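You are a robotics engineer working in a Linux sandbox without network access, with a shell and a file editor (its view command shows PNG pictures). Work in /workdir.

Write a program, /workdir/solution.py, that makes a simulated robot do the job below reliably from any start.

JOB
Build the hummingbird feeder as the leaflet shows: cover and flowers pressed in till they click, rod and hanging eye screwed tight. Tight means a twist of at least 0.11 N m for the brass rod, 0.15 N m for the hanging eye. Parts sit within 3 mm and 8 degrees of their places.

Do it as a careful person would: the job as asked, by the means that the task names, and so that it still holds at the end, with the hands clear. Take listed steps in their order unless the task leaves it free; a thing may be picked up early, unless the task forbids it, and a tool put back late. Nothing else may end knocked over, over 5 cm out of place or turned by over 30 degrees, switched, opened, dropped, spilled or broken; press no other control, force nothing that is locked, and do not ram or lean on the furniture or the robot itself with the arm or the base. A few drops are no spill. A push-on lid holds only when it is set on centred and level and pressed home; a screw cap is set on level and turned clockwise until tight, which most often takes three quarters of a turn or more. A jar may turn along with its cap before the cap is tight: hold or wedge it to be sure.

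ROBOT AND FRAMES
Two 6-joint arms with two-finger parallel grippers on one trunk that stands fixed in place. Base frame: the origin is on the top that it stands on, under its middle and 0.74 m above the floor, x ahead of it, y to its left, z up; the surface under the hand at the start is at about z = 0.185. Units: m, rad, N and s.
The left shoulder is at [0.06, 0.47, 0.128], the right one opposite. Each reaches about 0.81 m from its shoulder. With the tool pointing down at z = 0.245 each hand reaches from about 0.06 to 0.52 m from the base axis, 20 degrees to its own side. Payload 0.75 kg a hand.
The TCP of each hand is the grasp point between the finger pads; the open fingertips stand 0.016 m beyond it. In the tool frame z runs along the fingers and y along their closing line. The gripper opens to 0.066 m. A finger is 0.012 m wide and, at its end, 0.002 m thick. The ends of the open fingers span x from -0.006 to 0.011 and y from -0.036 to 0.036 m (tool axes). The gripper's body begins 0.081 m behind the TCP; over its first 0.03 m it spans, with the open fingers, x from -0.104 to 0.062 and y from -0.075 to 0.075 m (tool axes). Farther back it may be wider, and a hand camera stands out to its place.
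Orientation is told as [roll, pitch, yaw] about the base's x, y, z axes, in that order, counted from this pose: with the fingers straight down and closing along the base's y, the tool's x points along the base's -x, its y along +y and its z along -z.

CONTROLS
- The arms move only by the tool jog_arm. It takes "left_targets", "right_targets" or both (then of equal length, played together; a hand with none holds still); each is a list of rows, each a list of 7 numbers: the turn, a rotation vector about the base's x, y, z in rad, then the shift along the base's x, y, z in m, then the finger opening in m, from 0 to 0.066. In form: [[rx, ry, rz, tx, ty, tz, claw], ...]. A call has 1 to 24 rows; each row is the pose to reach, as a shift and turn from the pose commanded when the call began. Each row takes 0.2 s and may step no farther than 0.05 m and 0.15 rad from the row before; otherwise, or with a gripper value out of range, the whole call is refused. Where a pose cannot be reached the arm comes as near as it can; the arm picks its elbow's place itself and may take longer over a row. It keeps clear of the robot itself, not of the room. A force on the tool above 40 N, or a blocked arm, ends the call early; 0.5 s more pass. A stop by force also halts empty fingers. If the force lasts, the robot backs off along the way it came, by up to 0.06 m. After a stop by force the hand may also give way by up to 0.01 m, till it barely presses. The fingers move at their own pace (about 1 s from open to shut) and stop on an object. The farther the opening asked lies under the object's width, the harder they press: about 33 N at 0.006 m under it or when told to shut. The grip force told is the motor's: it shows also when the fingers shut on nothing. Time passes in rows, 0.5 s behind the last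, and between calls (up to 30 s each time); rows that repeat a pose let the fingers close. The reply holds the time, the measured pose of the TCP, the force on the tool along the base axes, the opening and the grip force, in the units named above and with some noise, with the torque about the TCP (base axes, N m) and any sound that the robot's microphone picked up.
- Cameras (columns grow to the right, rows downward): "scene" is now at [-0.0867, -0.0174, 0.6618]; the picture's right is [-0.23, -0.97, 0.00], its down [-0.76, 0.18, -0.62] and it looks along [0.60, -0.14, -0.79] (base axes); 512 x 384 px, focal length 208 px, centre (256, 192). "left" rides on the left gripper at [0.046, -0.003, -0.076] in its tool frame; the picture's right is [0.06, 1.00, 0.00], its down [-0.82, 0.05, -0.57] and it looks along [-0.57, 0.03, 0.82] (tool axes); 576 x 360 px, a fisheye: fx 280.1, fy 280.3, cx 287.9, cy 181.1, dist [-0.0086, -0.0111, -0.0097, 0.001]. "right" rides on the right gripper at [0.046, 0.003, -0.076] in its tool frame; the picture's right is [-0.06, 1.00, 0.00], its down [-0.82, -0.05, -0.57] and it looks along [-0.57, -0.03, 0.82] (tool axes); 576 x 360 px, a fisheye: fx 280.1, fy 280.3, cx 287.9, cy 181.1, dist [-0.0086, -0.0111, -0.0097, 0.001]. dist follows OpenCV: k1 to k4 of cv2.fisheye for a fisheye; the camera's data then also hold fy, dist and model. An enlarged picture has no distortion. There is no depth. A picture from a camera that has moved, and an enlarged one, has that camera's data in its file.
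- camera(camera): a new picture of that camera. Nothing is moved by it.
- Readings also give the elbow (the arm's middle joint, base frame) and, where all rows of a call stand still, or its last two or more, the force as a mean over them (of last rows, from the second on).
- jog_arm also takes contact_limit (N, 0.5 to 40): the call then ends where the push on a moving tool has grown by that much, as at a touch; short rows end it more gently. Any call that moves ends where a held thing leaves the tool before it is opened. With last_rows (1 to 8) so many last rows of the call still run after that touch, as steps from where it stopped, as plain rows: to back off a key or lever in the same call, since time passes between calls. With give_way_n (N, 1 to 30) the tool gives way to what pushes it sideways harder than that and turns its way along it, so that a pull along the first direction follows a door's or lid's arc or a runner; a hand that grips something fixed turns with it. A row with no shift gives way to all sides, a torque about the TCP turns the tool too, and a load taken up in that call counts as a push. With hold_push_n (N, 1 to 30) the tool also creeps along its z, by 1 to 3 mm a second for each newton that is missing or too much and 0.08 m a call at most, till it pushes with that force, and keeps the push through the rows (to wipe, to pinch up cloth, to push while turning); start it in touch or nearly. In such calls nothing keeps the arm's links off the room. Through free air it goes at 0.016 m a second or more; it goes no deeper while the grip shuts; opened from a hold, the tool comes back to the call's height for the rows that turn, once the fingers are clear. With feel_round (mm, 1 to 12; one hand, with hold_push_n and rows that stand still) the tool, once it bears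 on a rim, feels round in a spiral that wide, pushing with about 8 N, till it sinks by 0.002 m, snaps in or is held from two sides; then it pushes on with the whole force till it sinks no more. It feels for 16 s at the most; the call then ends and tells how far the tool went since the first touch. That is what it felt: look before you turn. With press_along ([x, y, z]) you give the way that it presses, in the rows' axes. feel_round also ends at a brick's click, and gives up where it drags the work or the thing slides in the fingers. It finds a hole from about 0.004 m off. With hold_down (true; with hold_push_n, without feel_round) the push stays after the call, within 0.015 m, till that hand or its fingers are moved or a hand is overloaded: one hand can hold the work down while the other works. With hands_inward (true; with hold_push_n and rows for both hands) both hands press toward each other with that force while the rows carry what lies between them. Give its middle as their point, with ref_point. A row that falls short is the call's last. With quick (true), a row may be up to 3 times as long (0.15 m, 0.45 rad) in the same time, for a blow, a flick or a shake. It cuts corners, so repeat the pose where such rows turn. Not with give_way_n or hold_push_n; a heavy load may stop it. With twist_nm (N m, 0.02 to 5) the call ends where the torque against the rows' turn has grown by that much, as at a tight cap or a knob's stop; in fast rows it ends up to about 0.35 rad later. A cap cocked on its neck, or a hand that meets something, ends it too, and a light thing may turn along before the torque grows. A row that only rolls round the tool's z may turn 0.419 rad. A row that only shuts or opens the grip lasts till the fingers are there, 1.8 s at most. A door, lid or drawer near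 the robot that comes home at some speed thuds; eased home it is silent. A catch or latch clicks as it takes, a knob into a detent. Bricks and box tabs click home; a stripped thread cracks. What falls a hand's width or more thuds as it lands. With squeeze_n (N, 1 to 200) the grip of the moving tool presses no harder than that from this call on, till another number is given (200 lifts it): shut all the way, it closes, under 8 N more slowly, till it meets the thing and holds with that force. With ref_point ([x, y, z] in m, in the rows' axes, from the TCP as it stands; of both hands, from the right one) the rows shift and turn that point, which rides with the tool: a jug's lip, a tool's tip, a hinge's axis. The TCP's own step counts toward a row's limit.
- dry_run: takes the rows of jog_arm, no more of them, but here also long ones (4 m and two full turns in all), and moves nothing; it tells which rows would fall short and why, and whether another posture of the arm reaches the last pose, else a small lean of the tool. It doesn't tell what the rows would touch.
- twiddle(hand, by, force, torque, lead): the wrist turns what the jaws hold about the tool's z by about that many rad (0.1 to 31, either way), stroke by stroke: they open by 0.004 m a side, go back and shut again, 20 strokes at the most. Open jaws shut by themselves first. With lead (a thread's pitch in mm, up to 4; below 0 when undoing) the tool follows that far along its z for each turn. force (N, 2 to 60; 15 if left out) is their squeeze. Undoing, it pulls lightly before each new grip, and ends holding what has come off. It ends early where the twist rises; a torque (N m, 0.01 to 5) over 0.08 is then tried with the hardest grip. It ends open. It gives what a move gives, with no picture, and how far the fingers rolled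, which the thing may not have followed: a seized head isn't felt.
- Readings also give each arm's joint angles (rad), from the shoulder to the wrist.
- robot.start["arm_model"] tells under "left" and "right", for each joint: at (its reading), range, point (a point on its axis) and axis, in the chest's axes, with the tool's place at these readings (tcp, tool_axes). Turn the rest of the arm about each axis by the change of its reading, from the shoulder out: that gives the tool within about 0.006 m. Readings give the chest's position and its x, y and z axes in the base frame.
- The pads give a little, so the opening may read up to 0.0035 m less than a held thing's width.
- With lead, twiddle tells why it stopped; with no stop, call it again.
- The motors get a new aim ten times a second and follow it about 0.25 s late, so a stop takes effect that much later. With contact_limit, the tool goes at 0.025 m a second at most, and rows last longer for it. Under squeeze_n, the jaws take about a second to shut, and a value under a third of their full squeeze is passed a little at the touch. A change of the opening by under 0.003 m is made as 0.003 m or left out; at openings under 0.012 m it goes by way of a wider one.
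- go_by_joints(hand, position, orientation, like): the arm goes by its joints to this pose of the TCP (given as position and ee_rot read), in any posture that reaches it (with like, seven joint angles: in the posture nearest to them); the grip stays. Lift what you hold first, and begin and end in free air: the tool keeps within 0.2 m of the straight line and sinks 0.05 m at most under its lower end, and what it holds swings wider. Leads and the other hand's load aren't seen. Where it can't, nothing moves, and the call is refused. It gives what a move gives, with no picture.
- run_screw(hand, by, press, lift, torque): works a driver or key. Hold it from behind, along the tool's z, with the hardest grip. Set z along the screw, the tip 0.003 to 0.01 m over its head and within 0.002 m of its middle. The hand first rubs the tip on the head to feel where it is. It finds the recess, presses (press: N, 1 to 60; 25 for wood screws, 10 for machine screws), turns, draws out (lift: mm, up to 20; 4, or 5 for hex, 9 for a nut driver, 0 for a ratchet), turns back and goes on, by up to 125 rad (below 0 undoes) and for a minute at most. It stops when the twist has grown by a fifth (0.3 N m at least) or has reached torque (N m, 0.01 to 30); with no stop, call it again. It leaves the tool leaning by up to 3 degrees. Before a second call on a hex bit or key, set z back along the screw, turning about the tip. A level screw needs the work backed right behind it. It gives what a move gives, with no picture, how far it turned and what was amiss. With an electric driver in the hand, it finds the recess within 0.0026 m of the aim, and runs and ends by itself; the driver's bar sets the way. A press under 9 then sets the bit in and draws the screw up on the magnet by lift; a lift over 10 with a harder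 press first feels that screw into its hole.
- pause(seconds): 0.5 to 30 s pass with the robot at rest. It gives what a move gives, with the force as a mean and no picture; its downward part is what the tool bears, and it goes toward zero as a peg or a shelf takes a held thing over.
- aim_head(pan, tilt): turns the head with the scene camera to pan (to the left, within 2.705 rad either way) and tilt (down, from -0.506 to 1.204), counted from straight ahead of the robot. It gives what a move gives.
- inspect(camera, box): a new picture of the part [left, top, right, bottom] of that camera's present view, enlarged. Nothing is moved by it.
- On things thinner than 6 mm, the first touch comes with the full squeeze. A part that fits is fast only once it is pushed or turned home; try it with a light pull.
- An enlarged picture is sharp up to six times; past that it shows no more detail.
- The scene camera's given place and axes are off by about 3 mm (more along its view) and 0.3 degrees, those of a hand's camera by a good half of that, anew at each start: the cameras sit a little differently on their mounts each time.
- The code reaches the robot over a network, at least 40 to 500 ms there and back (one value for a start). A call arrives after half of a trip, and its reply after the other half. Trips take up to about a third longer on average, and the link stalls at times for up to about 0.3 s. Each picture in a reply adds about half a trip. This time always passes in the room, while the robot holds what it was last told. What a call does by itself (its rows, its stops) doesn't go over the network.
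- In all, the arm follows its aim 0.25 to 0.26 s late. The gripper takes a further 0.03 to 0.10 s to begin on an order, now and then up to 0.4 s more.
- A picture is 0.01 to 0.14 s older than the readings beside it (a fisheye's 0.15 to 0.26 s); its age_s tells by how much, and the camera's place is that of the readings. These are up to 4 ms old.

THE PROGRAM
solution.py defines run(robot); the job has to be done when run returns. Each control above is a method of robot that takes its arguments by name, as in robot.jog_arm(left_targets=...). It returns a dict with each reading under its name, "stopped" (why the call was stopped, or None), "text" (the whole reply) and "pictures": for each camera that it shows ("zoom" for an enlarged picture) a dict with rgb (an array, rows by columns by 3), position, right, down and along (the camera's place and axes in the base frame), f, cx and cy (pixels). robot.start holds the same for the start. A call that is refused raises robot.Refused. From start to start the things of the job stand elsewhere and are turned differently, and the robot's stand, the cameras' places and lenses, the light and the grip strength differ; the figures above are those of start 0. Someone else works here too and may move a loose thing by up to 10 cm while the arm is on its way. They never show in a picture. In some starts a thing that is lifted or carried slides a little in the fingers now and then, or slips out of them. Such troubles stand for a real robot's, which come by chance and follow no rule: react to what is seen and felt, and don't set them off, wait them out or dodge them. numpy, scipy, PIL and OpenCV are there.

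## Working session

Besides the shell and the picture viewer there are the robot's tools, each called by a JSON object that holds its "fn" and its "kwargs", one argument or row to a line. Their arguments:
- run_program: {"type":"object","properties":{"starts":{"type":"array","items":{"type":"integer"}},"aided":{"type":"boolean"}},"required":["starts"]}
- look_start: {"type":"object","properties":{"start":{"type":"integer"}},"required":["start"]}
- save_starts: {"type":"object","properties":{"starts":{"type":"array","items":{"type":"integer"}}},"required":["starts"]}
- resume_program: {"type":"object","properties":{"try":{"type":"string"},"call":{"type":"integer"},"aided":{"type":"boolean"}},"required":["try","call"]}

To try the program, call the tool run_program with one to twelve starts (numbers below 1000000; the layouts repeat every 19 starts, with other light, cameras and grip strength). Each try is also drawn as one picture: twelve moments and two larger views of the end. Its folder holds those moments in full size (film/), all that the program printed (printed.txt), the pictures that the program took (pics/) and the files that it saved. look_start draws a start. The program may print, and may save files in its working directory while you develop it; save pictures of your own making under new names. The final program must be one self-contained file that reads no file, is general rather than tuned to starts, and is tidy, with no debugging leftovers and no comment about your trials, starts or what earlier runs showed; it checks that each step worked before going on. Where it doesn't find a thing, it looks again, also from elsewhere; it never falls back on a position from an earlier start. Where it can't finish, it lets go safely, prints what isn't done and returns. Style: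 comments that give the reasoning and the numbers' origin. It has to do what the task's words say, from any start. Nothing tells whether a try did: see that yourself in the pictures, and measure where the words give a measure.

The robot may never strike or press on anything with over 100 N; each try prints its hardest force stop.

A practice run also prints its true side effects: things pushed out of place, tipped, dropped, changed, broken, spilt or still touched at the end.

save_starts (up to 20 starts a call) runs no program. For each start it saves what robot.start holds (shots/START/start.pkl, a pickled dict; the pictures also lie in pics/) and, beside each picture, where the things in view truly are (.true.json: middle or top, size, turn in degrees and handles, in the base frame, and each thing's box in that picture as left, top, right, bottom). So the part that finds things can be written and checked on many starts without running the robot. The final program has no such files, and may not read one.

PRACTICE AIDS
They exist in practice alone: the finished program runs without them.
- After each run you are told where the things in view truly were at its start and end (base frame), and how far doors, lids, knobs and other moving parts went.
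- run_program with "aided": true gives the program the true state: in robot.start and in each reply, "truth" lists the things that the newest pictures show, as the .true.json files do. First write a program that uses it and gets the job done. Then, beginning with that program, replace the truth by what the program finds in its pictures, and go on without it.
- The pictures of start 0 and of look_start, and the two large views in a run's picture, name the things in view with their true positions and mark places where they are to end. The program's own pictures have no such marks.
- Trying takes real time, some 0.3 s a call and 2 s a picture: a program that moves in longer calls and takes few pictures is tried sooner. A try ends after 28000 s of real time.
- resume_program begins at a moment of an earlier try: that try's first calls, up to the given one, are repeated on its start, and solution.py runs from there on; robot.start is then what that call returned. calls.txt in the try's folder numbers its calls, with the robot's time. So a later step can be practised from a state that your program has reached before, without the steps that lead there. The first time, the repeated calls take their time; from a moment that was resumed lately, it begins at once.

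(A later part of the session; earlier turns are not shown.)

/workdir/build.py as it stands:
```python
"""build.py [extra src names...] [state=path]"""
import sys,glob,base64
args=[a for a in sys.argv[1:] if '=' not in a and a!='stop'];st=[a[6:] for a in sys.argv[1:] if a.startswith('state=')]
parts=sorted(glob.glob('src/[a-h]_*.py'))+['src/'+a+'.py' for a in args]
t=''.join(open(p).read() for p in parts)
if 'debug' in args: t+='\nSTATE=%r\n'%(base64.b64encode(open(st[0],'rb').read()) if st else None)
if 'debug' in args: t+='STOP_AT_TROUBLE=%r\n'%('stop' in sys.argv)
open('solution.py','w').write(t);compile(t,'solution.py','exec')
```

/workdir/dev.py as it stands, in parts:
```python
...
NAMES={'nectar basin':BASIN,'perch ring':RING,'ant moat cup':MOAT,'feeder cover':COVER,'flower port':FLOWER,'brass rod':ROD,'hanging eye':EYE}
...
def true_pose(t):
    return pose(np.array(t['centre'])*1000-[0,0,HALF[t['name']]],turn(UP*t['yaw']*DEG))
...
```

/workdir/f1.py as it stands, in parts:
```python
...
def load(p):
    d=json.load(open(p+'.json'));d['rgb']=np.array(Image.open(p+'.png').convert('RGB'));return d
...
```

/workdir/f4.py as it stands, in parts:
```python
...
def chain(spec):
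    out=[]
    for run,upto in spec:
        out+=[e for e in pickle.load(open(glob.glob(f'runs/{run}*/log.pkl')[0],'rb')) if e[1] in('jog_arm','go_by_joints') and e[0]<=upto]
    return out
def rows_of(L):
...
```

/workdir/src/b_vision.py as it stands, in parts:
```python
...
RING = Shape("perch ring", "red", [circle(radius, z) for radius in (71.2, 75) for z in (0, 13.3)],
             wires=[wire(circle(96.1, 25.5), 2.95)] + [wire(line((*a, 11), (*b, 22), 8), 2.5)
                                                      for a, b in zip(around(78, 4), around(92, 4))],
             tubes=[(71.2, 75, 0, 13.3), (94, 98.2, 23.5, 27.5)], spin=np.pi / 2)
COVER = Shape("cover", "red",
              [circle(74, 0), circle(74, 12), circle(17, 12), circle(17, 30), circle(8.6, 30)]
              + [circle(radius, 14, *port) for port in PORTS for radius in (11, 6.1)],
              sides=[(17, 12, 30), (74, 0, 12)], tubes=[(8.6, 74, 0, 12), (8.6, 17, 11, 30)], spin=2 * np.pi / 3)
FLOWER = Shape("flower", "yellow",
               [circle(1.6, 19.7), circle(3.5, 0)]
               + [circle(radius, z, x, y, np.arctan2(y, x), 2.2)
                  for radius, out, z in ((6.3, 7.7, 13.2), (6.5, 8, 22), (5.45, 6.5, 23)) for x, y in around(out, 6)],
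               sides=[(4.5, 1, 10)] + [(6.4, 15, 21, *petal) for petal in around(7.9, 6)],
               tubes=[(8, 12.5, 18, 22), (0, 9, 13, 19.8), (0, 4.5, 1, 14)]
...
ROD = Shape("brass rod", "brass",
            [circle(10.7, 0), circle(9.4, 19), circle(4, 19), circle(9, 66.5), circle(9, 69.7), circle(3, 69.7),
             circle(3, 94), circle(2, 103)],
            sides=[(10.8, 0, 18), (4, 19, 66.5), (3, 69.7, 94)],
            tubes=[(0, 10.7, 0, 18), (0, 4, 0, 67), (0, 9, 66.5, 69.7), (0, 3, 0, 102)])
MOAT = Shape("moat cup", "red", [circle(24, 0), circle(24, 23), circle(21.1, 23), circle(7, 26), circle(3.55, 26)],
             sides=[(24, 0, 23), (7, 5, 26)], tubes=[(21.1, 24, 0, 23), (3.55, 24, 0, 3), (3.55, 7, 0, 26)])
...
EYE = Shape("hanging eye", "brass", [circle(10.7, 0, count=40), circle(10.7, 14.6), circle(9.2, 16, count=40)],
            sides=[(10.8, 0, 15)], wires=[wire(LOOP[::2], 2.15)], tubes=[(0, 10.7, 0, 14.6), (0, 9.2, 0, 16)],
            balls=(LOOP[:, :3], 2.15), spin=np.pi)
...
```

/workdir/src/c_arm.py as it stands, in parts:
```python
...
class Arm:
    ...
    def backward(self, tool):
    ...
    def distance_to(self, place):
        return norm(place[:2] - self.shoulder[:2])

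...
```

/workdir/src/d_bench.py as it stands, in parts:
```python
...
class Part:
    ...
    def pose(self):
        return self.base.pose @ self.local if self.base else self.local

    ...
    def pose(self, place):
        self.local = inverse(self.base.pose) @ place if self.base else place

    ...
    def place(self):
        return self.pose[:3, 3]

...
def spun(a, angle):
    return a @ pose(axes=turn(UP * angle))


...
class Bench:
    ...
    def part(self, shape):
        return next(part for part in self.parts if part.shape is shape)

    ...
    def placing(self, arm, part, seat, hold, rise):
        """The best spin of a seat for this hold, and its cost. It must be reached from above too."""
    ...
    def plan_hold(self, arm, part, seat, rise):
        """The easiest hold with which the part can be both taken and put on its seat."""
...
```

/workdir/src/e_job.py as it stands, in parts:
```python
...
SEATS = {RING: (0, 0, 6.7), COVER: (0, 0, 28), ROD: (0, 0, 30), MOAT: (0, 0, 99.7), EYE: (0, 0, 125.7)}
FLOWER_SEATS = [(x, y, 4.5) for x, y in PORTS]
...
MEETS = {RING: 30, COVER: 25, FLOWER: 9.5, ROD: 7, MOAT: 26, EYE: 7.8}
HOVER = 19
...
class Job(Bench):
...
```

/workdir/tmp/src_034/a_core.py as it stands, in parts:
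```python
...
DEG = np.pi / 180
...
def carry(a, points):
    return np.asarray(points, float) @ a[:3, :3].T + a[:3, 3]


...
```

View /workdir/tmp/a.png

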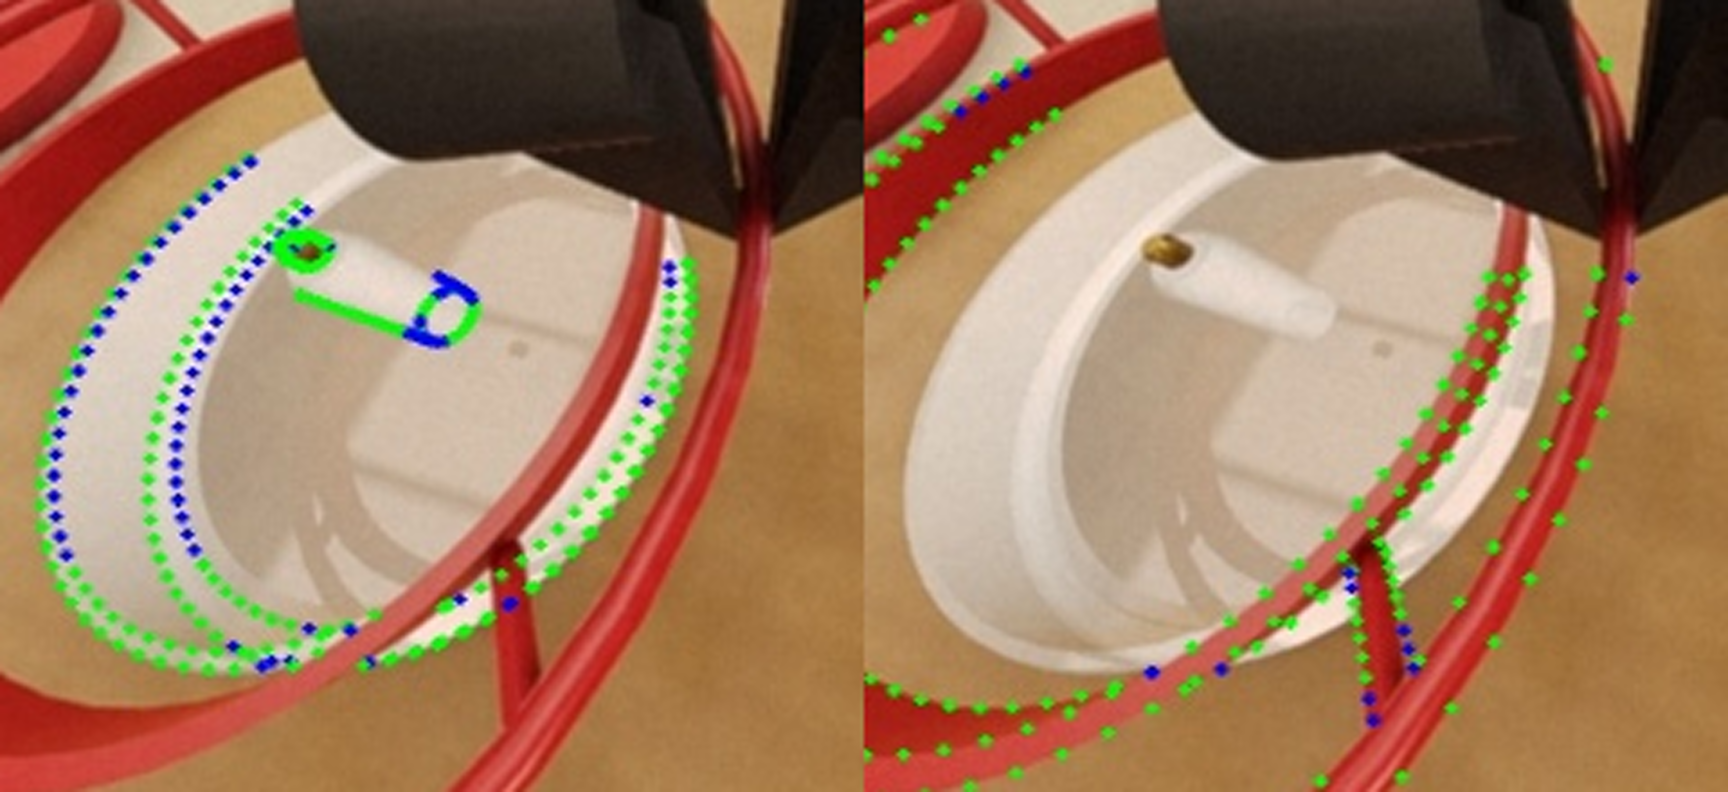

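View /workdir/tmp/b.png

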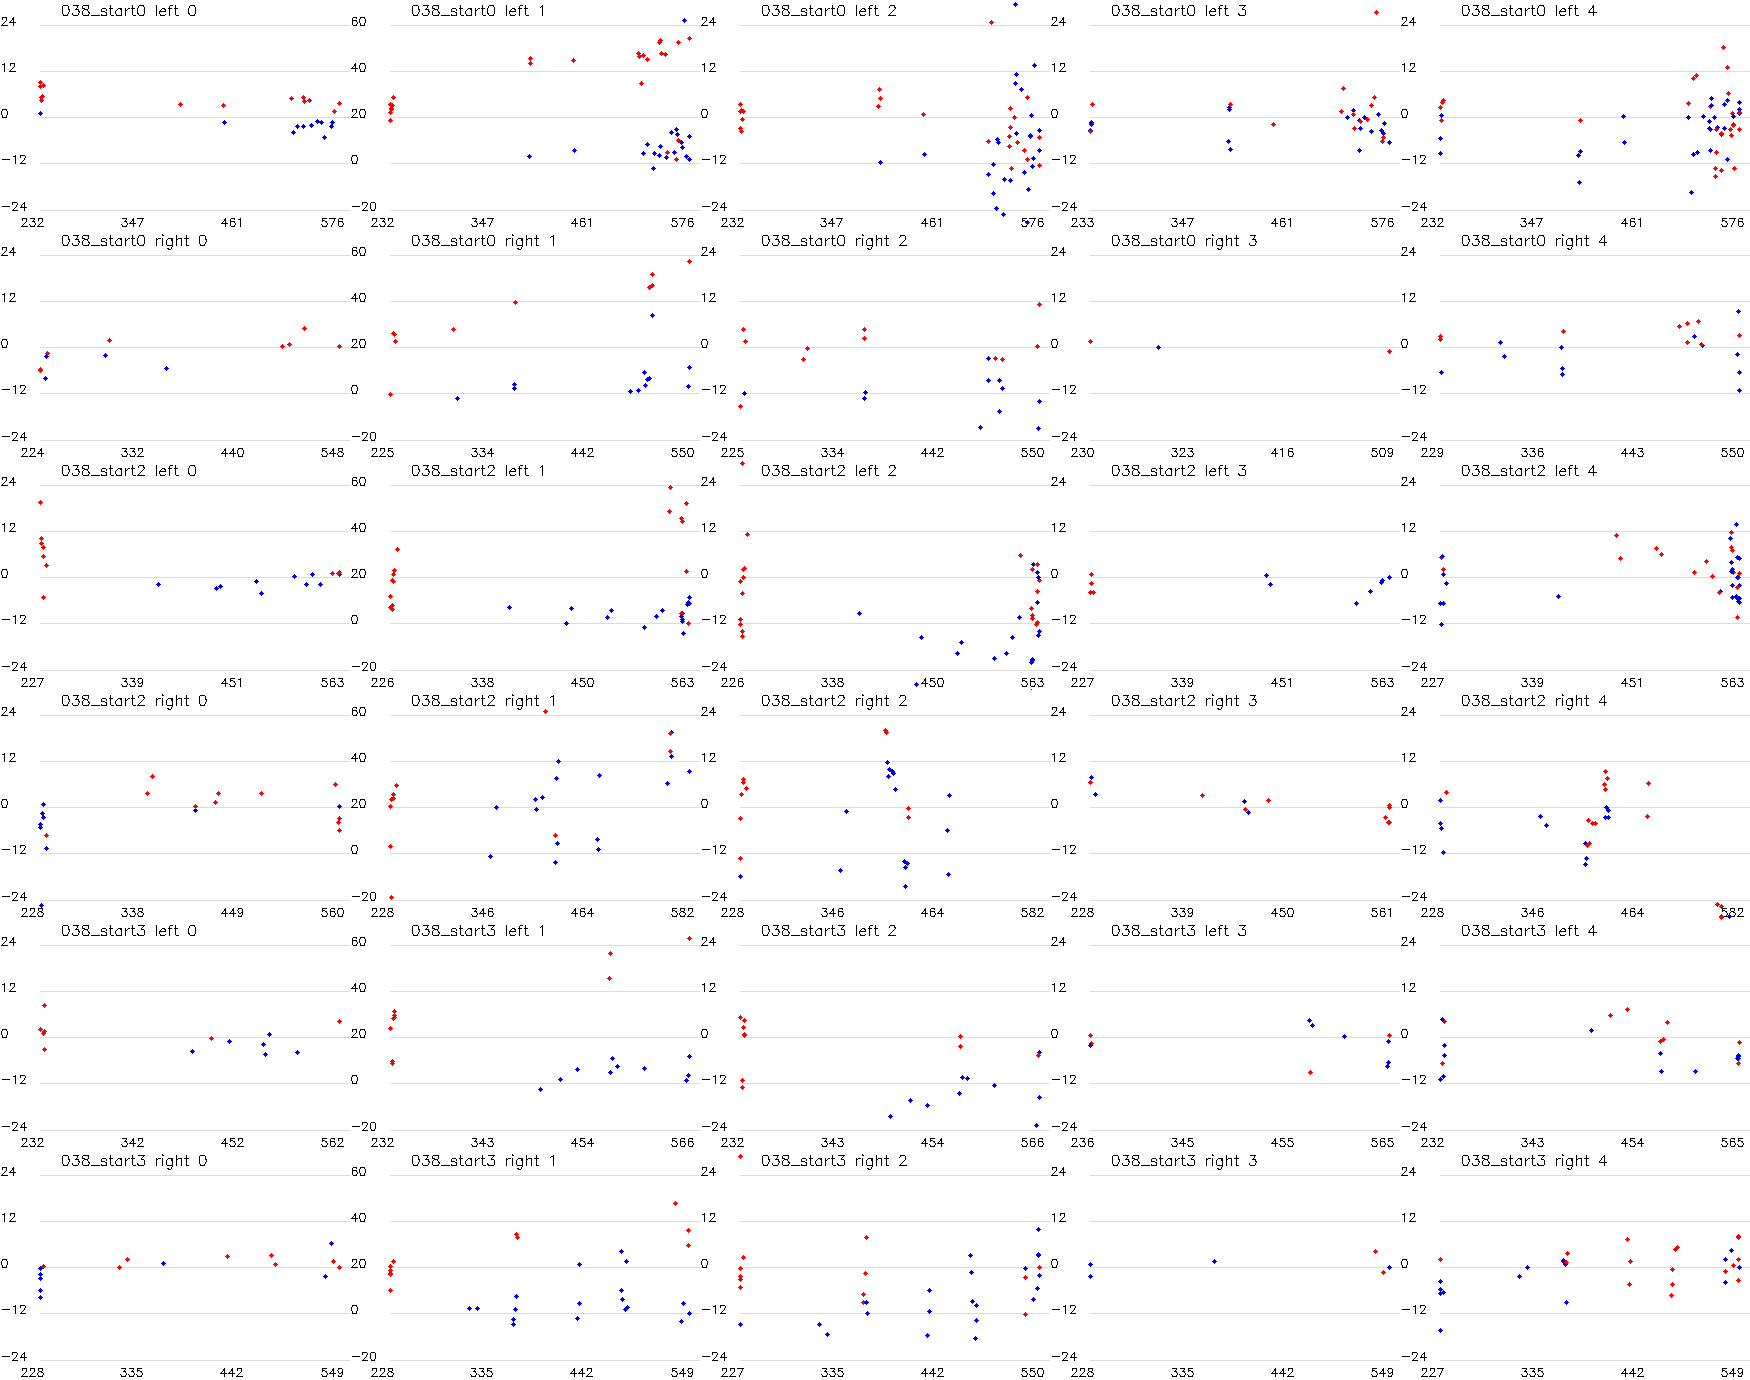

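```bash
cd /workdir && cat > h3.py <<'EOF'
from f4 import *
np.set_printoptions(linewidth=220,suppress=True,precision=0)
L=chain([(sys.argv[1],int(sys.argv[4]))]);D={d[0]:d for d in rows_of(L)}
for n,name,k,rep in L:
    d=D.get(n)
    if d and d[1]==sys.argv[2] and n>=int(sys.argv[3]):
        extra=[l for l in rep['text'].split('\n') if not l.startswith(('t:','left','right','chest','head pan'))]
        print(n,name[:3],len(k.get(d[1]+'_targets',[])),'q',d[2]*1e3,'dq',d[3]*1e3,'lag',d[4]*1e3,'F',d[5],rep['t'],str(extra)[:90] if extra else '')
EOF
python3 h3.py 038_start2 right 0 90; python3 h3.py 038_start2 left 25 58
```

```text
4 jog 12 q [  69. 1791. 1691.   -2. 1478.   -1.] dq [-835.  749.  979.   -0. -428. -903.] lag [ -3.  24.   7.   3. -12.  -3.] F [12.  2.  7.] 8.3 
12 jog 7 q [ 529. 1401. 1584.    0. 1385.   -8.] dq [ 460. -390. -107.    2.  -93.   -7.] lag [  4.  -1. -16.   2.  -2.  -2.] F [-12.  -8.  -3.] 39.9 
15 jog 7 q [ 102. 1781. 1688.  -68. 1478.    7.] dq [-427.  381.  104.  -68.   93.   15.] lag [-11.  29.   5.   3.   4.  -6.] F [12.  2.  5.] 43.4 
36 jog 4 q [ 108. 1781. 1691.  -72. 1481.   15.] dq [ 6. -1.  3. -3.  4.  8.] lag [-7. 14. -8.  5. -4. -9.] F [-9. -3. -6.] 75.6 
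37 jog 6 q [ 110. 1779. 1688.  -71. 1481.   12.] dq [ 3. -2. -3.  1. -0. -3.] lag [-4. 15. -2.  1. -0.  2.] F [-4. -2. -2.] 77.6 
59 jog 7 q [ 534. 1379. 1569.  -64. 1396.  -17.] dq [ 424. -399. -119.    7.  -85.  -28.] lag [ 8. 20. -1.  3. -5.  5.] F [-10.  -7.  -4.] 115.3 
61 jog 6 q [ 339. 1114. 1603.  -62. 1099.  341.] dq [-195. -265.   33.    3. -297.  358.] lag [-1. 23. 20. -1. -9.  6.] F [1. 1. 6.] 118.2 
63 jog 2 q [ 343. 1112. 1605.  -66. 1090.  337.] dq [ 4. -2.  2. -4. -9. -4.] lag [  0.  48.  19.   2. -15.  -1.] F [ 6.  2. -1.] 120.0 
64 jog 4 q [ 340. 1070. 1637.  -60. 1017.  337.] dq [ -3. -42.  32.   5. -72.   0.] lag [ -2.  19.  20.  -0. -13.   5.] F [2. 1. 6.] 121.5 
65 jog 2 q [ 340. 1069. 1628.  -61. 1033.  339.] dq [ 0. -0. -8. -0. 16.  2.] lag [ -0.  29.  12.   1. -10.  -0.] F [-12.  -5.  -2.] 122.7 
66 jog 2 q [ 340. 1069. 1627.  -60. 1035.  338.] dq [-0.  0. -1.  0.  2. -0.] lag [-0. 28.  4.  1. -1.  2.] F [-11.  -4.  -2.] 123.8 
67 jog 2 q [ 341. 1069. 1622.  -60. 1040.  339.] dq [ 1. -1. -5.  0.  4.  1.] lag [-1. 29.  8.  1. -3.  1.] F [-11.  -4.  -2.] 125.0 
68 jog 2 q [ 342. 1069. 1621.  -62. 1041.  339.] dq [ 1. -0. -1. -2.  2.  0.] lag [-1. 29.  4. -3.  3.  1.] F [-9. -4. -1.] 126.1 
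69 jog 2 q [ 341. 1069. 1615.  -67. 1056.  339.] dq [-1.  1. -7. -5. 15.  0.] lag [ 1. 28. 10. -1. -9.  1.] F [-6. -3. -0.] 127.3 
70 jog 3 q [ 342. 1043. 1608.  -68. 1058.  339.] dq [  0. -26.  -6.  -1.   2.  -0.] lag [-1. 24.  9.  1. -8.  2.] F [-14.  -4.   1.] 128.6 
71 jog 2 q [ 342. 1043. 1606.  -67. 1069.  337.] dq [-0. -0. -2.  1. 11. -2.] lag [ 0. 31.  5. -1. -4.  3.] F [-10.  -4.  -2.] 129.8 
72 jog 2 q [ 341. 1043. 1600.  -65. 1069.  336.] dq [-1.  0. -6.  2.  0. -1.] lag [ 0. 55.  9. -1. -7.  3.] F [-1. -2. -8.] 130.9 
73 jog 3 q [ 342. 1044. 1600.  -67. 1069.  339.] dq [ 1.  1. -1. -2.  0.  3.] lag [-0. 54. 10.  1. -7. -0.] F [7. 2. 1.] 132.6 
74 jog 4 q [ 342. 1080. 1550.  -64. 1157.  331.] dq [  0.  36. -49.   3.  88.  -7.] lag [-0. 62.  5. -2. -4.  8.] F [ -0.  -0. -11.] 134.2 
76 jog 14 q [ 829.  582.  612.  -48. 1556.  524.] dq [ 487. -498. -938.   16.  398.  193.] lag [  6.  31.  41.  -3. -25.   8.] F [3. 3. 5.] 138.5 
78 jog 3 q [ 811.  555.  588.  -38. 1562.  505.] dq [-18. -27. -24.  10.   7. -19.] lag [  0.  42.  45.   1. -36.   9.] F [-20. -20.  -4.] 140.8 
80 jog 2 q [ 812.  551.  551.  -31. 1580.  505.] dq [  0.  -4. -37.   7.  18.  -0.] lag [  1.  49.  46.   0. -33.   6.] F [-12. -12.  -3.] 143.0 
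81 jog 2 q [ 811.  551.  520.  -31. 1607.  503.] dq [ -1.  -0. -31.   0.  27.  -2.] lag [  1.  46.  40.  -0. -26.   7.] F [-18. -18.  -7.] 144.1 
82 jog 2 q [ 810.  549.  485.  -28. 1634.  501.] dq [ -1.  -2. -34.   3.  26.  -2.] lag [  2.  48.  43.  -4. -29.   7.] F [-14. -14.  -6.] 145.3 
83 jog 2 q [ 809.  546.  447.  -25. 1659.  499.] dq [ -1.  -3. -38.   3.  25.  -2.] lag [  2.  49.  47.  -3. -28.   7.] F [-7. -8. -2.] 146.4 
84 jog 2 q [ 808.  539.  396.  -26. 1696.  498.] dq [ -0.  -7. -51.  -1.  37.  -1.] lag [  0.  53.  60.   1. -38.   6.] F [-22. -22.  -9.] 147.6 
85 jog 16 q [ 806.  396.  346.  -24. 1707.  498.] dq [  -2. -143.  -49.    2.   11.   -0.] lag [  3.  35.  59.  -2. -32.   6.] F [-8. -9.  6.] 151.5 
86 jog 5 q [ 804.  455.  472.  -24. 1619.  492.] dq [ -2.  59. 126.   1. -88.  -6.] lag [  7.  83.  58.  -1. -31.   6.] F [25. 25.  3.] 153.3 
87 jog 4 q [ 803.  491.  546.  -21. 1557.  493.] dq [ -1.  36.  73.   2. -62.   1.] lag [  7.  75.  52.  -2. -28.   8.] F [24. 23.  4.] 155.0 
88 jog 4 q [ 808.  512.  729.  -28. 1348.  496.] dq [   5.   21.  183.   -6. -209.    4.] lag [   2.   53. -131.    4.  180.    4.] F [-12. -14.  11.] 175.9 ['the right tool went since the first touch: [-0.0024, 0.0001, 0.0]']
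89 jog 6 q [ 817.  510.  723.  -20. 1341.  507.] dq [ 9. -2. -5.  8. -8. 11.] lag [  -6.   86. -146.   -4.  181.   -2.] F [11. 13.  2.] 177.9 
90 jog 4 q [ 822.  540.  679.  -18. 1396.  521.] dq [  6.  30. -44.   2.  55.  14.] lag [  -3.   52. -262.   -1.  242.    2.] F [ 0. -0. -9.] 179.4 
25 jog 2 q [-802.  532.  631.  -41. 1341.  -28.] dq [ 0. -0. -1. -3. -1.  1.] lag [ 0. 32. -6. -2. -8. -2.] F [-11.  10.  -5.] 56.5 
26 jog 2 q [-802.  533.  633.  -41. 1328.  -28.] dq [ -0.   1.   3.   0. -14.   0.] lag [ 0. 30. -9. -1.  5. -1.] F [ 19. -18.   2.] 57.6 
27 jog 2 q [-802.  532.  634.  -42. 1329.  -26.] dq [ 0. -1.  1. -1.  1.  2.] lag [-0. 32. -7.  1.  8. -3.] F [ 16. -17.   1.] 58.8 
28 jog 2 q [-802.  532.  633.  -43. 1337.  -27.] dq [-0. -0. -1. -1.  8. -1.] lag [ 1. 32. -6.  1.  1. -1.] F [ 6. -6. -1.] 59.9 
29 jog 3 q [-802.  532.  634.  -43. 1337.  -27.] dq [ 0.  0.  1. -0. -0.  0.] lag [ 0. 31. -6.  1.  1. -1.] F [ 7. -7. -0.] 61.7 
30 jog 4 q [-802.  551.  550.  -43. 1434.  -28.] dq [ -0.  19. -83.   1.  97.  -1.] lag [ 0.  0.  0. -0.  0.  0.] F [-19.  20.  -7.] 63.6 ['stopped in row 4 (left hand): the held thing left the tool; the commanded pose is now th
31 jog 4 q [-802.  560.  556.  -44. 1421.  -27.] dq [  0.   9.   6.  -2. -13.   1.] lag [ -0.  23. -12.   1.  14.  -2.] F [ 23. -24.   3.] 65.2 
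32 jog 6 q [-802.  563.  555.  -44. 1420.  -27.] dq [-0.  3. -1.  0. -2.  0.] lag [ 0. 29. -6. -0.  2. -1.] F [-4.  5. -8.] 67.1 
33 jog 5 q [-802.  550.  356.  -44. 1578.  -29.] dq [  -0.  -13. -199.    1.  158.   -2.] lag [ 1. -4.  3. -1.  1.  1.] F [-24.  24. -10.] 68.9 
34 jog 17 q [ -57. 1803. 1702.  -39. 1460.   -0.] dq [ 746. 1253. 1346.    4. -117.   29.] lag [  9.   8.  30.   1. -12.   6.] F [10. -2.  9.] 73.0 
35 go_ 0 q [ -55. 1803. 1704.  -40. 1459.    1.] dq [ 1.  1.  2. -0. -1.  1.] lag [  0.  -2. -12.  -0.   6.  -3.] F [-3.  0. -3.] 74.0 
41 jog 14 q [-853.  708.  639.  -38. 1638. -559.] dq [ -798. -1095. -1065.     2.   179.  -560.] lag [  1.   6. -16.  -2.   0.   2.] F [-18.  23.  -9.] 88.2 
43 jog 6 q [-803.  550.  567.  -35. 1424.  -34.] dq [  51. -158.  -72.    2. -214.  525.] lag [  1.   9. -15.   1.  -6.   5.] F [-22.  21.  -3.] 90.8 
45 jog 2 q [-802.  550.  589.  -36. 1400.  -28.] dq [  0.  -0.  23.  -1. -25.   6.] lag [-4. 11.  3.  0. -5. -0.] F [ 8. -8.  7.] 92.6 
46 jog 4 q [-803.  545.  656.  -35. 1325.  -30.] dq [ -0.  -5.  67.   1. -75.  -2.] lag [-3.  8. -4. -1.  0. -5.] F [ 7. -6.  6.] 94.1 
47 jog 2 q [-803.  544.  661.  -38. 1319.  -29.] dq [-0. -1.  4. -3. -6.  1.] lag [  0.  33. -12.  -2.   5.  -1.] F [ 6. -6. -2.] 95.3 
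48 jog 2 q [-803.  545.  652.  -38. 1329.  -29.] dq [ 0.  1. -9.  0. 10. -0.] lag [ -0.  58.   1.  -0. -10.  -1.] F [-4.  4. -9.] 96.4 
49 jog 3 q [-803.  551.  652.  -39. 1324.  -30.] dq [-0.  7. -0. -1. -5. -1.] lag [ 0. 52.  2.  1. -5.  0.] F [ 22. -24.   1.] 98.2 
50 jog 4 q [-803.  555.  560.  -39. 1421.  -30.] dq [  1.   3. -92.   0.  97.  -0.] lag [-1. 62. -7. -0. -3. -1.] F [ -3.   3. -12.] 99.7 
52 jog 4 q [-891.  653.  758.  -50. 1321.   51.] dq [ -88.   98.  198.  -11. -101.   82.] lag [-2. 59.  6. -4. -4.  8.] F [ 8. -9. -5.] 101.9 
54 jog 6 q [-891.  641.  820.  -50. 1244.   55.] dq [ -0. -12.  62.  -0. -76.   3.] lag [ 1.  6.  7. -4. -9.  7.] F [ 11. -14.  15.] 104.5 
55 jog 6 q [-891.  639.  819.  -53. 1248.   61.] dq [ 0. -3. -1. -3.  4.  6.] lag [-0. 36. -4.  2. -5. -5.] F [-4.  5. -4.] 106.4 
56 jog 5 q [-891.  669.  723.  -53. 1369.   56.] dq [ -0.  30. -96.   0. 121.  -5.] lag [  0.  48. -10.  -0.  -4.   1.] F [-4.  4. -8.] 108.2 
58 jog 18 q [ -63. 1804. 1706.  -37. 1459.  -11.] dq [ 829. 1134.  983.   16.   90.  -67.] lag [10. 19. -4. -2.  5.  7.] F [11. -2.  6.] 113.1 
```

```bash
cd /workdir; ls shots shots/1 shots/1/pics; python3 - <<'EOF'
import glob,json,numpy as np
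for d in sorted(glob.glob('shots/*'),key=lambda s:int(s.split('/')[1])):
    T={}
    for f in glob.glob(d+'/pics/*.true.json'):
        j=json.load(open(f));j=j if isinstance(j,list) else j.get('things',j)
        for t in j: T[(t['name'],tuple(t.get('centre',t.get('top',[0]))))]=t
    print(d, ' | '.join('%s %s%s'%(k[0].split()[-1] if 'tray' not in k[0] else k[0],' '.join('%d'%round(1000*v) for v in k[1]),' t%s'%t['tilt'] if t.get('tilt') else '') for k,t in sorted(T.items()) if k[0].split()[-1] in('basin','ring','cover','port','tray','rod','eye','cup')))
    if d.endswith('/1'): print([ (k[0],t.get('size')) for k,t in T.items()])
EOF
```

```text
shots:
0
1
10
11
12
13
14
15
18
2
3
4
5
6
7
8
9

shots/1:
pics
start.pkl

shots/1/pics:
000_left.json
000_left.png
000_left.true.json
000_right.json
000_right.png
000_right.true.json
000_scene.json
000_scene.png
000_scene.true.json
shots/0 cup 585 -264 18 | rod 589 -336 57 | cover 431 142 20 | port 591 84 19 | port 591 144 19 | port 624 245 17 | eye 590 -396 29 | basin 460 -89 33 | ring 421 -327 20
shots/1 cup 573 -149 18 | rod 577 -221 57 | cover 427 292 20 | port 493 394 17 | port 582 222 19 | port 586 282 19 | flower tray 466 290 9 | eye 577 -281 29 | basin 478 47 33 | ring 408 -211 20
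[('nectar basin', [0.152, 0.152, 0.065]), ('perch ring', [0.2, 0.2, 0.03]), ('ant moat cup', [0.048, 0.048, 0.026]), ('feeder cover', [0.148, 0.148, 0.03]), ('flower port', [0.029, 0.029, 0.023]), ('flower port', [0.029, 0.029, 0.023]), ('flower port', [0.029, 0.029, 0.023]), ('brass rod', [0.022, 0.022, 0.103]), ('hanging eye', [0.033, 0.022, 0.047]), ('breakfast plate', [0.22, 0.22, 0.022]), ('berry bowl', [0.124, 0.121, 0.046]), ('feeder leaflet', [0.42, 0.193, 0.265]), ('flower tray', [0.23, 0.33, 0.017])]
shots/2 cup 597 -189 18 | rod 600 -261 57 | cover 436 292 20 | port 590 219 19 | port 595 278 19 | port 625 351 17 | flower tray 475 289 9 | eye 601 -321 29 | basin 465 37 33 | ring 432 -251 20 | perch tray 482 -250 7
shots/3 cup 585 -229 18 | rod 585 -301 57 | cover 451 237 20 | port 550 406 12 | port 610 176 19 | port 611 236 19 | flower tray 491 237 9 | eye 583 -361 29 | basin 569 5 33 | ring 418 -283 20
shots/4 cup 182 -151 18 | rod 187 -223 57 | cover 27 245 20 | port 187 248 19 | port 188 188 19 | port 214 341 17 | flower tray 67 245 9 | eye 188 -283 29 | basin 172 9 33 | ring 18 -215 20 | perch tray 68 -213 7
shots/5 cup 596 -222 18 | rod 593 -294 57 | cover 425 240 20 | port 517 389 12 | port 585 181 19 | port 585 241 19 | flower tray 465 240 9 | eye 589 -354 29 | basin 489 -14 33 | ring 427 -270 20
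shots/6 cup 580 -186 18 | rod 583 -258 57 | cover 422 240 20 | port 574 340 17 | port 582 244 19 | port 583 184 19 | flower tray 462 241 9 | eye 582 -318 29 | basin 532 -8 33 | ring 415 -245 20 | perch tray 465 -245 7
shots/7 cup 597 -172 18 | rod 597 -244 57 | cover 445 304 20 | port 575 394 17 | port 604 243 19 | port 605 303 19 | flower tray 485 304 9 | eye 594 -304 29 | basin 499 63 33 | ring 429 -225 20
shots/8 cup 583 -206 18 | rod 588 -278 57 | cover 435 245 20 | port 524 387 12 | port 595 185 19 | port 595 245 19 | flower tray 475 245 9 | eye 589 -338 29 | basin 498 -35 33 | ring 420 -270 20
shots/9 cup 576 -197 18 | rod 578 -269 57 | cover 432 267 20 | port 586 403 10 t52 | port 592 276 19 | port 595 216 19 | flower tray 472 269 9 | eye 577 -329 29 | basin 564 14 33 | ring 410 -254 20
shots/10 cup 593 -208 18 | rod 586 -280 57 | cover 441 305 20 | port 601 246 19 | port 601 306 19 | port 620 369 17 | eye 579 -339 29 | basin 466 3 33 | ring 421 -247 20
shots/11 cup 584 -280 18 | rod 589 -352 57 | cover 422 202 20 | port 577 289 17 | port 580 137 19 | port 582 197 19 | flower tray 462 201 9 | eye 591 -412 29 | basin 572 -97 33 | ring 421 -345 20 | perch tray 471 -344 7
shots/12 cup 580 -191 18 | rod 582 -263 57 | cover 434 258 20 | port 538 352 17 | port 592 194 19 | port 593 254 19 | flower tray 474 257 9 | eye 581 -323 29 | basin 468 4 33 | ring 414 -249 20 | perch tray 464 -250 7
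shots/13 cup 607 -229 18 | rod 612 -300 57 | cover 431 253 20 | port 539 339 17 | port 589 188 19 | port 591 248 19 | flower tray 471 251 9 | eye 614 -360 29 | basin 474 -35 33 | ring 444 -293 20 | perch tray 494 -292 7
shots/14 cup 596 -223 18 | rod 604 -294 57 | cover 420 258 20 | port 523 330 17 | port 580 198 19 | port 580 258 19 | flower tray 460 258 9 | eye 607 -354 29 | basin 518 -29 33 | ring 435 -292 20 | perch tray 485 -289 7
shots/15 cup 579 -232 18 | rod 593 -302 57 | cover 433 203 20 | port 593 211 19 | port 596 151 19 | flower tray 473 205 9 | eye 602 -362 29 | basin 518 -47 33 | ring 425 -317 20
shots/18 cup 587 -172 18 | rod 585 -244 57 | cover 425 293 20 | port 544 374 17 | port 585 297 19 | port 587 237 19 | eye 581 -304 29 | basin 476 61 33 | ring 418 -220 20 | perch tray 468 -223 7
```

```bash
cd /workdir && cat > h4.py <<'EOF'
"""offline plans on true layouts"""
from dev import *
import json,sys
def layout(n):
    T={}
    for f in glob.glob(f'shots/{n}/pics/*.true.json'):
        j=json.load(open(f));j=j if isinstance(j,list) else j.get('things',j)
        for t in j:
            if t['name'] in NAMES: T[(t['name'],tuple(t['centre']))]=t
    class R: start=pickle.load(open(f'shots/{n}/start.pkl','rb'))
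    job=Job(R)
    for t in T.values():
        p=next(p for p in job.missing if p.shape is NAMES[t['name']]);job.missing.remove(p)
        p.pose=spun(true_pose(t),{RING:45,COVER:-90}.get(p.shape,0)*DEG)
    job.parts=job.known;job.missing=[]
    job.near_edge=min(p.place[0] for p in job.known)-120
    return job
def plan(job,arm,part,seat,rise):
    t=time.time()
    try: hold=job.plan_hold(arm,part,seat,rise)
    except Trouble: return None,'NONE(%.0fs)'%(time.time()-t)
    c,a=job.placing(arm,part,seat,hold,rise);A,B=part.pose@hold,spun(seat,a)@hold
    return spun(seat,a),'t%2.0f b%.1f/%.1f c%.1f'%(np.degrees(np.arccos(-A[2,2])),arm.backward(A)[2],arm.backward(B)[2],c)
if __name__=='__main__':
  for n in [0,1,2,3,4,5,6,7,8,10,11,12,13,14,15,18]:
    job=layout(n);L,R=job.arms
    spot=(job.ring.place+job.cover.place)/2-(25,-float(sys.argv[1]),0);spot[2]=0
    out=[]
    job.basin.pose=pose(spot);work=job.ring.place.copy()
    p,s=plan(job,R,job.ring,pose(spot+SEATS[RING]),49);out.append('ring '+s);job.ring.pose=p if p is not None else pose(spot+SEATS[RING])
    p,s=plan(job,L,job.cover,pose(spot+SEATS[COVER]),45);out.append('cover '+s);job.cover.pose=p
    F=sorted([p for p in job.parts if p.shape is FLOWER],key=lambda p:p.place[1])
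    for f,seat in zip(F,FLOWER_SEATS):
        p,s=plan(job,L,f,job.cover.pose@pose(seat),28);out.append('%d '%L.distance_to(carry(job.cover.pose,seat))+s);f.pose=job.cover.pose@pose(seat)
    for sh in (ROD,MOAT,EYE):
        p,s=plan(job,R,job.part(sh),pose(work+(0,0,28)+SEATS[sh]),MEETS[sh]+HOVER);out.append(s)
    print(n,' | '.join(out),flush=True)
EOF
python3 build.py; time python3 h4.py 20
```

```text
0 ring t 0 b1.8/1.1 c0.0 | cover t23 b1.6/0.7 c0.1 | 667 t30 b0.8/0.5 c0.6 | 592 t15 b0.6/0.8 c0.3 | 664 t30 b1.2/0.6 c0.5 | tnan b0.8/1.6 c0.0 | t 0 b0.7/1.5 c0.0 | t 8 b0.9/1.5 c0.0
1 ring t 0 b1.7/0.8 c0.1 | cover t 0 b1.6/0.9 c0.0 | 552 t 8 b0.8/0.9 c0.3 | 479 t 0 b0.7/1.2 c0.3 | 553 t 0 b1.5/0.7 c0.3 | t 0 b0.5/1.4 c0.0 | t15 b0.7/1.5 c0.0 | t 8 b0.9/1.3 c0.0
2 ring t 0 b1.7/0.8 c0.0 | cover t 0 b1.6/0.7 c0.0 | 578 t 8 b0.7/0.7 c0.3 | 505 t 0 b0.6/1.1 c0.3 | 579 t 8 b0.8/0.7 c0.3 | t 8 b0.8/1.5 c0.0 | t15 b0.7/1.5 c0.0 | t 8 b0.8/1.3 c0.0
3 ring t 0 b1.8/0.8 c0.0 | cover t 8 b1.5/0.6 c0.1 | 610 t15 b0.6/0.6 c0.4 | 540 t 8 b0.6/1.0 c0.3 | 615 t15 b1.5/0.6 c0.4 | tnan b0.8/1.5 c0.0 | t 8 b0.7/1.5 c0.0 | t 8 b1.0/1.5 c0.0
4 ring t 0 b2.2/1.0 c0.0 | cover t45 b2.1/2.1 c1.3 | 391 t23 b2.3/2.0 c0.4 | 464 NONE(24s) | 466 t38 b2.2/1.6 c0.7 | t 0 b2.1/2.1 c0.0 | t 0 b1.9/1.9 c0.0 | t 8 b2.4/1.9 c0.0
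5 ring t 0 b1.7/0.8 c0.0 | cover t 8 b1.6/0.7 c0.0 | 599 t15 b0.8/0.7 c0.3 | 528 t 0 b0.6/0.9 c0.3 | 604 t15 b1.6/0.7 c0.3 | t 0 b0.7/1.5 c0.0 | t 8 b0.6/1.5 c0.0 | t 8 b0.9/1.4 c0.0
6 ring t 0 b1.7/0.8 c0.0 | cover t 0 b1.5/0.6 c0.1 | 584 t 8 b0.6/0.6 c0.3 | 514 t 0 b0.6/1.0 c0.3 | 589 t 8 b1.1/0.6 c0.3 | tnan b0.7/1.5 c0.0 | t 8 b0.6/1.4 c0.0 | t 8 b0.9/1.4 c0.0
7 ring t 0 b1.7/0.7 c0.1 | cover t 0 b1.5/0.8 c0.0 | 566 t 8 b0.7/0.8 c0.3 | 492 t 0 b0.6/1.1 c0.3 | 565 t 0 b1.0/0.6 c0.4 | t 7 b0.7/1.5 c0.0 | t15 b0.6/1.5 c0.0 | t 8 b0.8/1.3 c0.0
8 ring t 0 b1.7/0.8 c0.0 | cover t 8 b1.6/0.7 c0.0 | 598 t15 b0.8/0.7 c0.3 | 527 t 8 b0.8/1.1 c0.3 | 603 t15 b1.5/0.7 c0.3 | tnan b0.7/1.5 c0.0 | t 8 b0.7/1.5 c0.0 | t 8 b0.9/1.4 c0.0
10 ring t 0 b1.8/0.8 c0.1 | cover t 0 b1.6/0.8 c0.0 | 570 t 8 b0.7/0.8 c0.3 | 496 t 0 b0.6/1.1 c0.3 | 570 t 7 b0.8/0.8 c0.3 | t 0 b0.7/1.4 c0.0 | t15 b0.8/1.6 c0.0 | t 8 b1.0/1.4 c0.0
11 ring t 0 b1.8/0.9 c0.0 | cover t15 b1.7/0.6 c0.1 | 647 t23 b0.9/0.5 c0.5 | 572 t 8 b0.7/0.8 c0.3 | 644 t22 b1.3/0.6 c0.5 | t 0 b0.8/1.6 c0.0 | t 0 b0.7/1.5 c0.0 | t 8 b0.9/1.5 c0.0
12 ring t 0 b1.7/0.8 c0.0 | cover t 0 b1.5/0.6 c0.1 | 583 t 8 b0.6/0.7 c0.3 | 512 t 8 b0.8/1.2 c0.3 | 587 t 7 b1.3/0.6 c0.3 | t 0 b0.7/1.5 c0.0 | t 8 b0.6/1.5 c0.0 | t 8 b0.9/1.4 c0.0
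13 ring t 0 b1.7/0.8 c0.0 | cover t 8 b1.6/0.6 c0.1 | 610 t15 b0.8/0.6 c0.4 | 539 t 8 b0.8/1.0 c0.3 | 615 t15 b1.5/0.6 c0.4 | t 8 b0.8/1.6 c0.0 | t15 b0.8/1.6 c0.0 | t 8 b0.7/1.4 c0.0
14 ring t 0 b1.7/0.8 c0.0 | cover t 8 b1.7/0.7 c0.0 | 601 t15 b0.9/0.7 c0.3 | 531 t 0 b0.7/0.9 c0.3 | 607 t15 b1.5/0.7 c0.3 | tnan b0.6/1.5 c0.0 | t 8 b0.6/1.5 c0.0 | t 8 b0.7/1.4 c0.0
15 ring t 0 b1.7/0.9 c0.0 | cover t15 b1.6/0.7 c0.1 | 640 t23 b0.9/0.6 c0.4 | 564 t 8 b0.6/0.8 c0.3 | tnan b0.7/1.6 c0.0 | t 8 b0.8/1.5 c0.0 | t 8 b0.8/1.5 c0.0
18 ring t 0 b1.7/0.8 c0.1 | cover t 0 b1.6/0.9 c0.0 | 557 t 8 b0.8/0.9 c0.3 | 485 t 0 b0.8/1.2 c0.3 | 559 t 0 b1.2/0.6 c0.3 | t 0 b0.6/1.4 c0.0 | t15 b0.7/1.5 c0.0 | t 8 b0.9/1.3 c0.0/workdir/h4.py:23: RuntimeWarning: invalid value encountered in arccos
  return spun(seat,a),'t%2.0f b%.1f/%.1f c%.1f'%(np.degrees(np.arccos(-A[2,2])),arm.backward(A)[2],arm.backward(B)[2],c)

real	1m41.784s
user	1m34.828s
sys	0m6.604s
```

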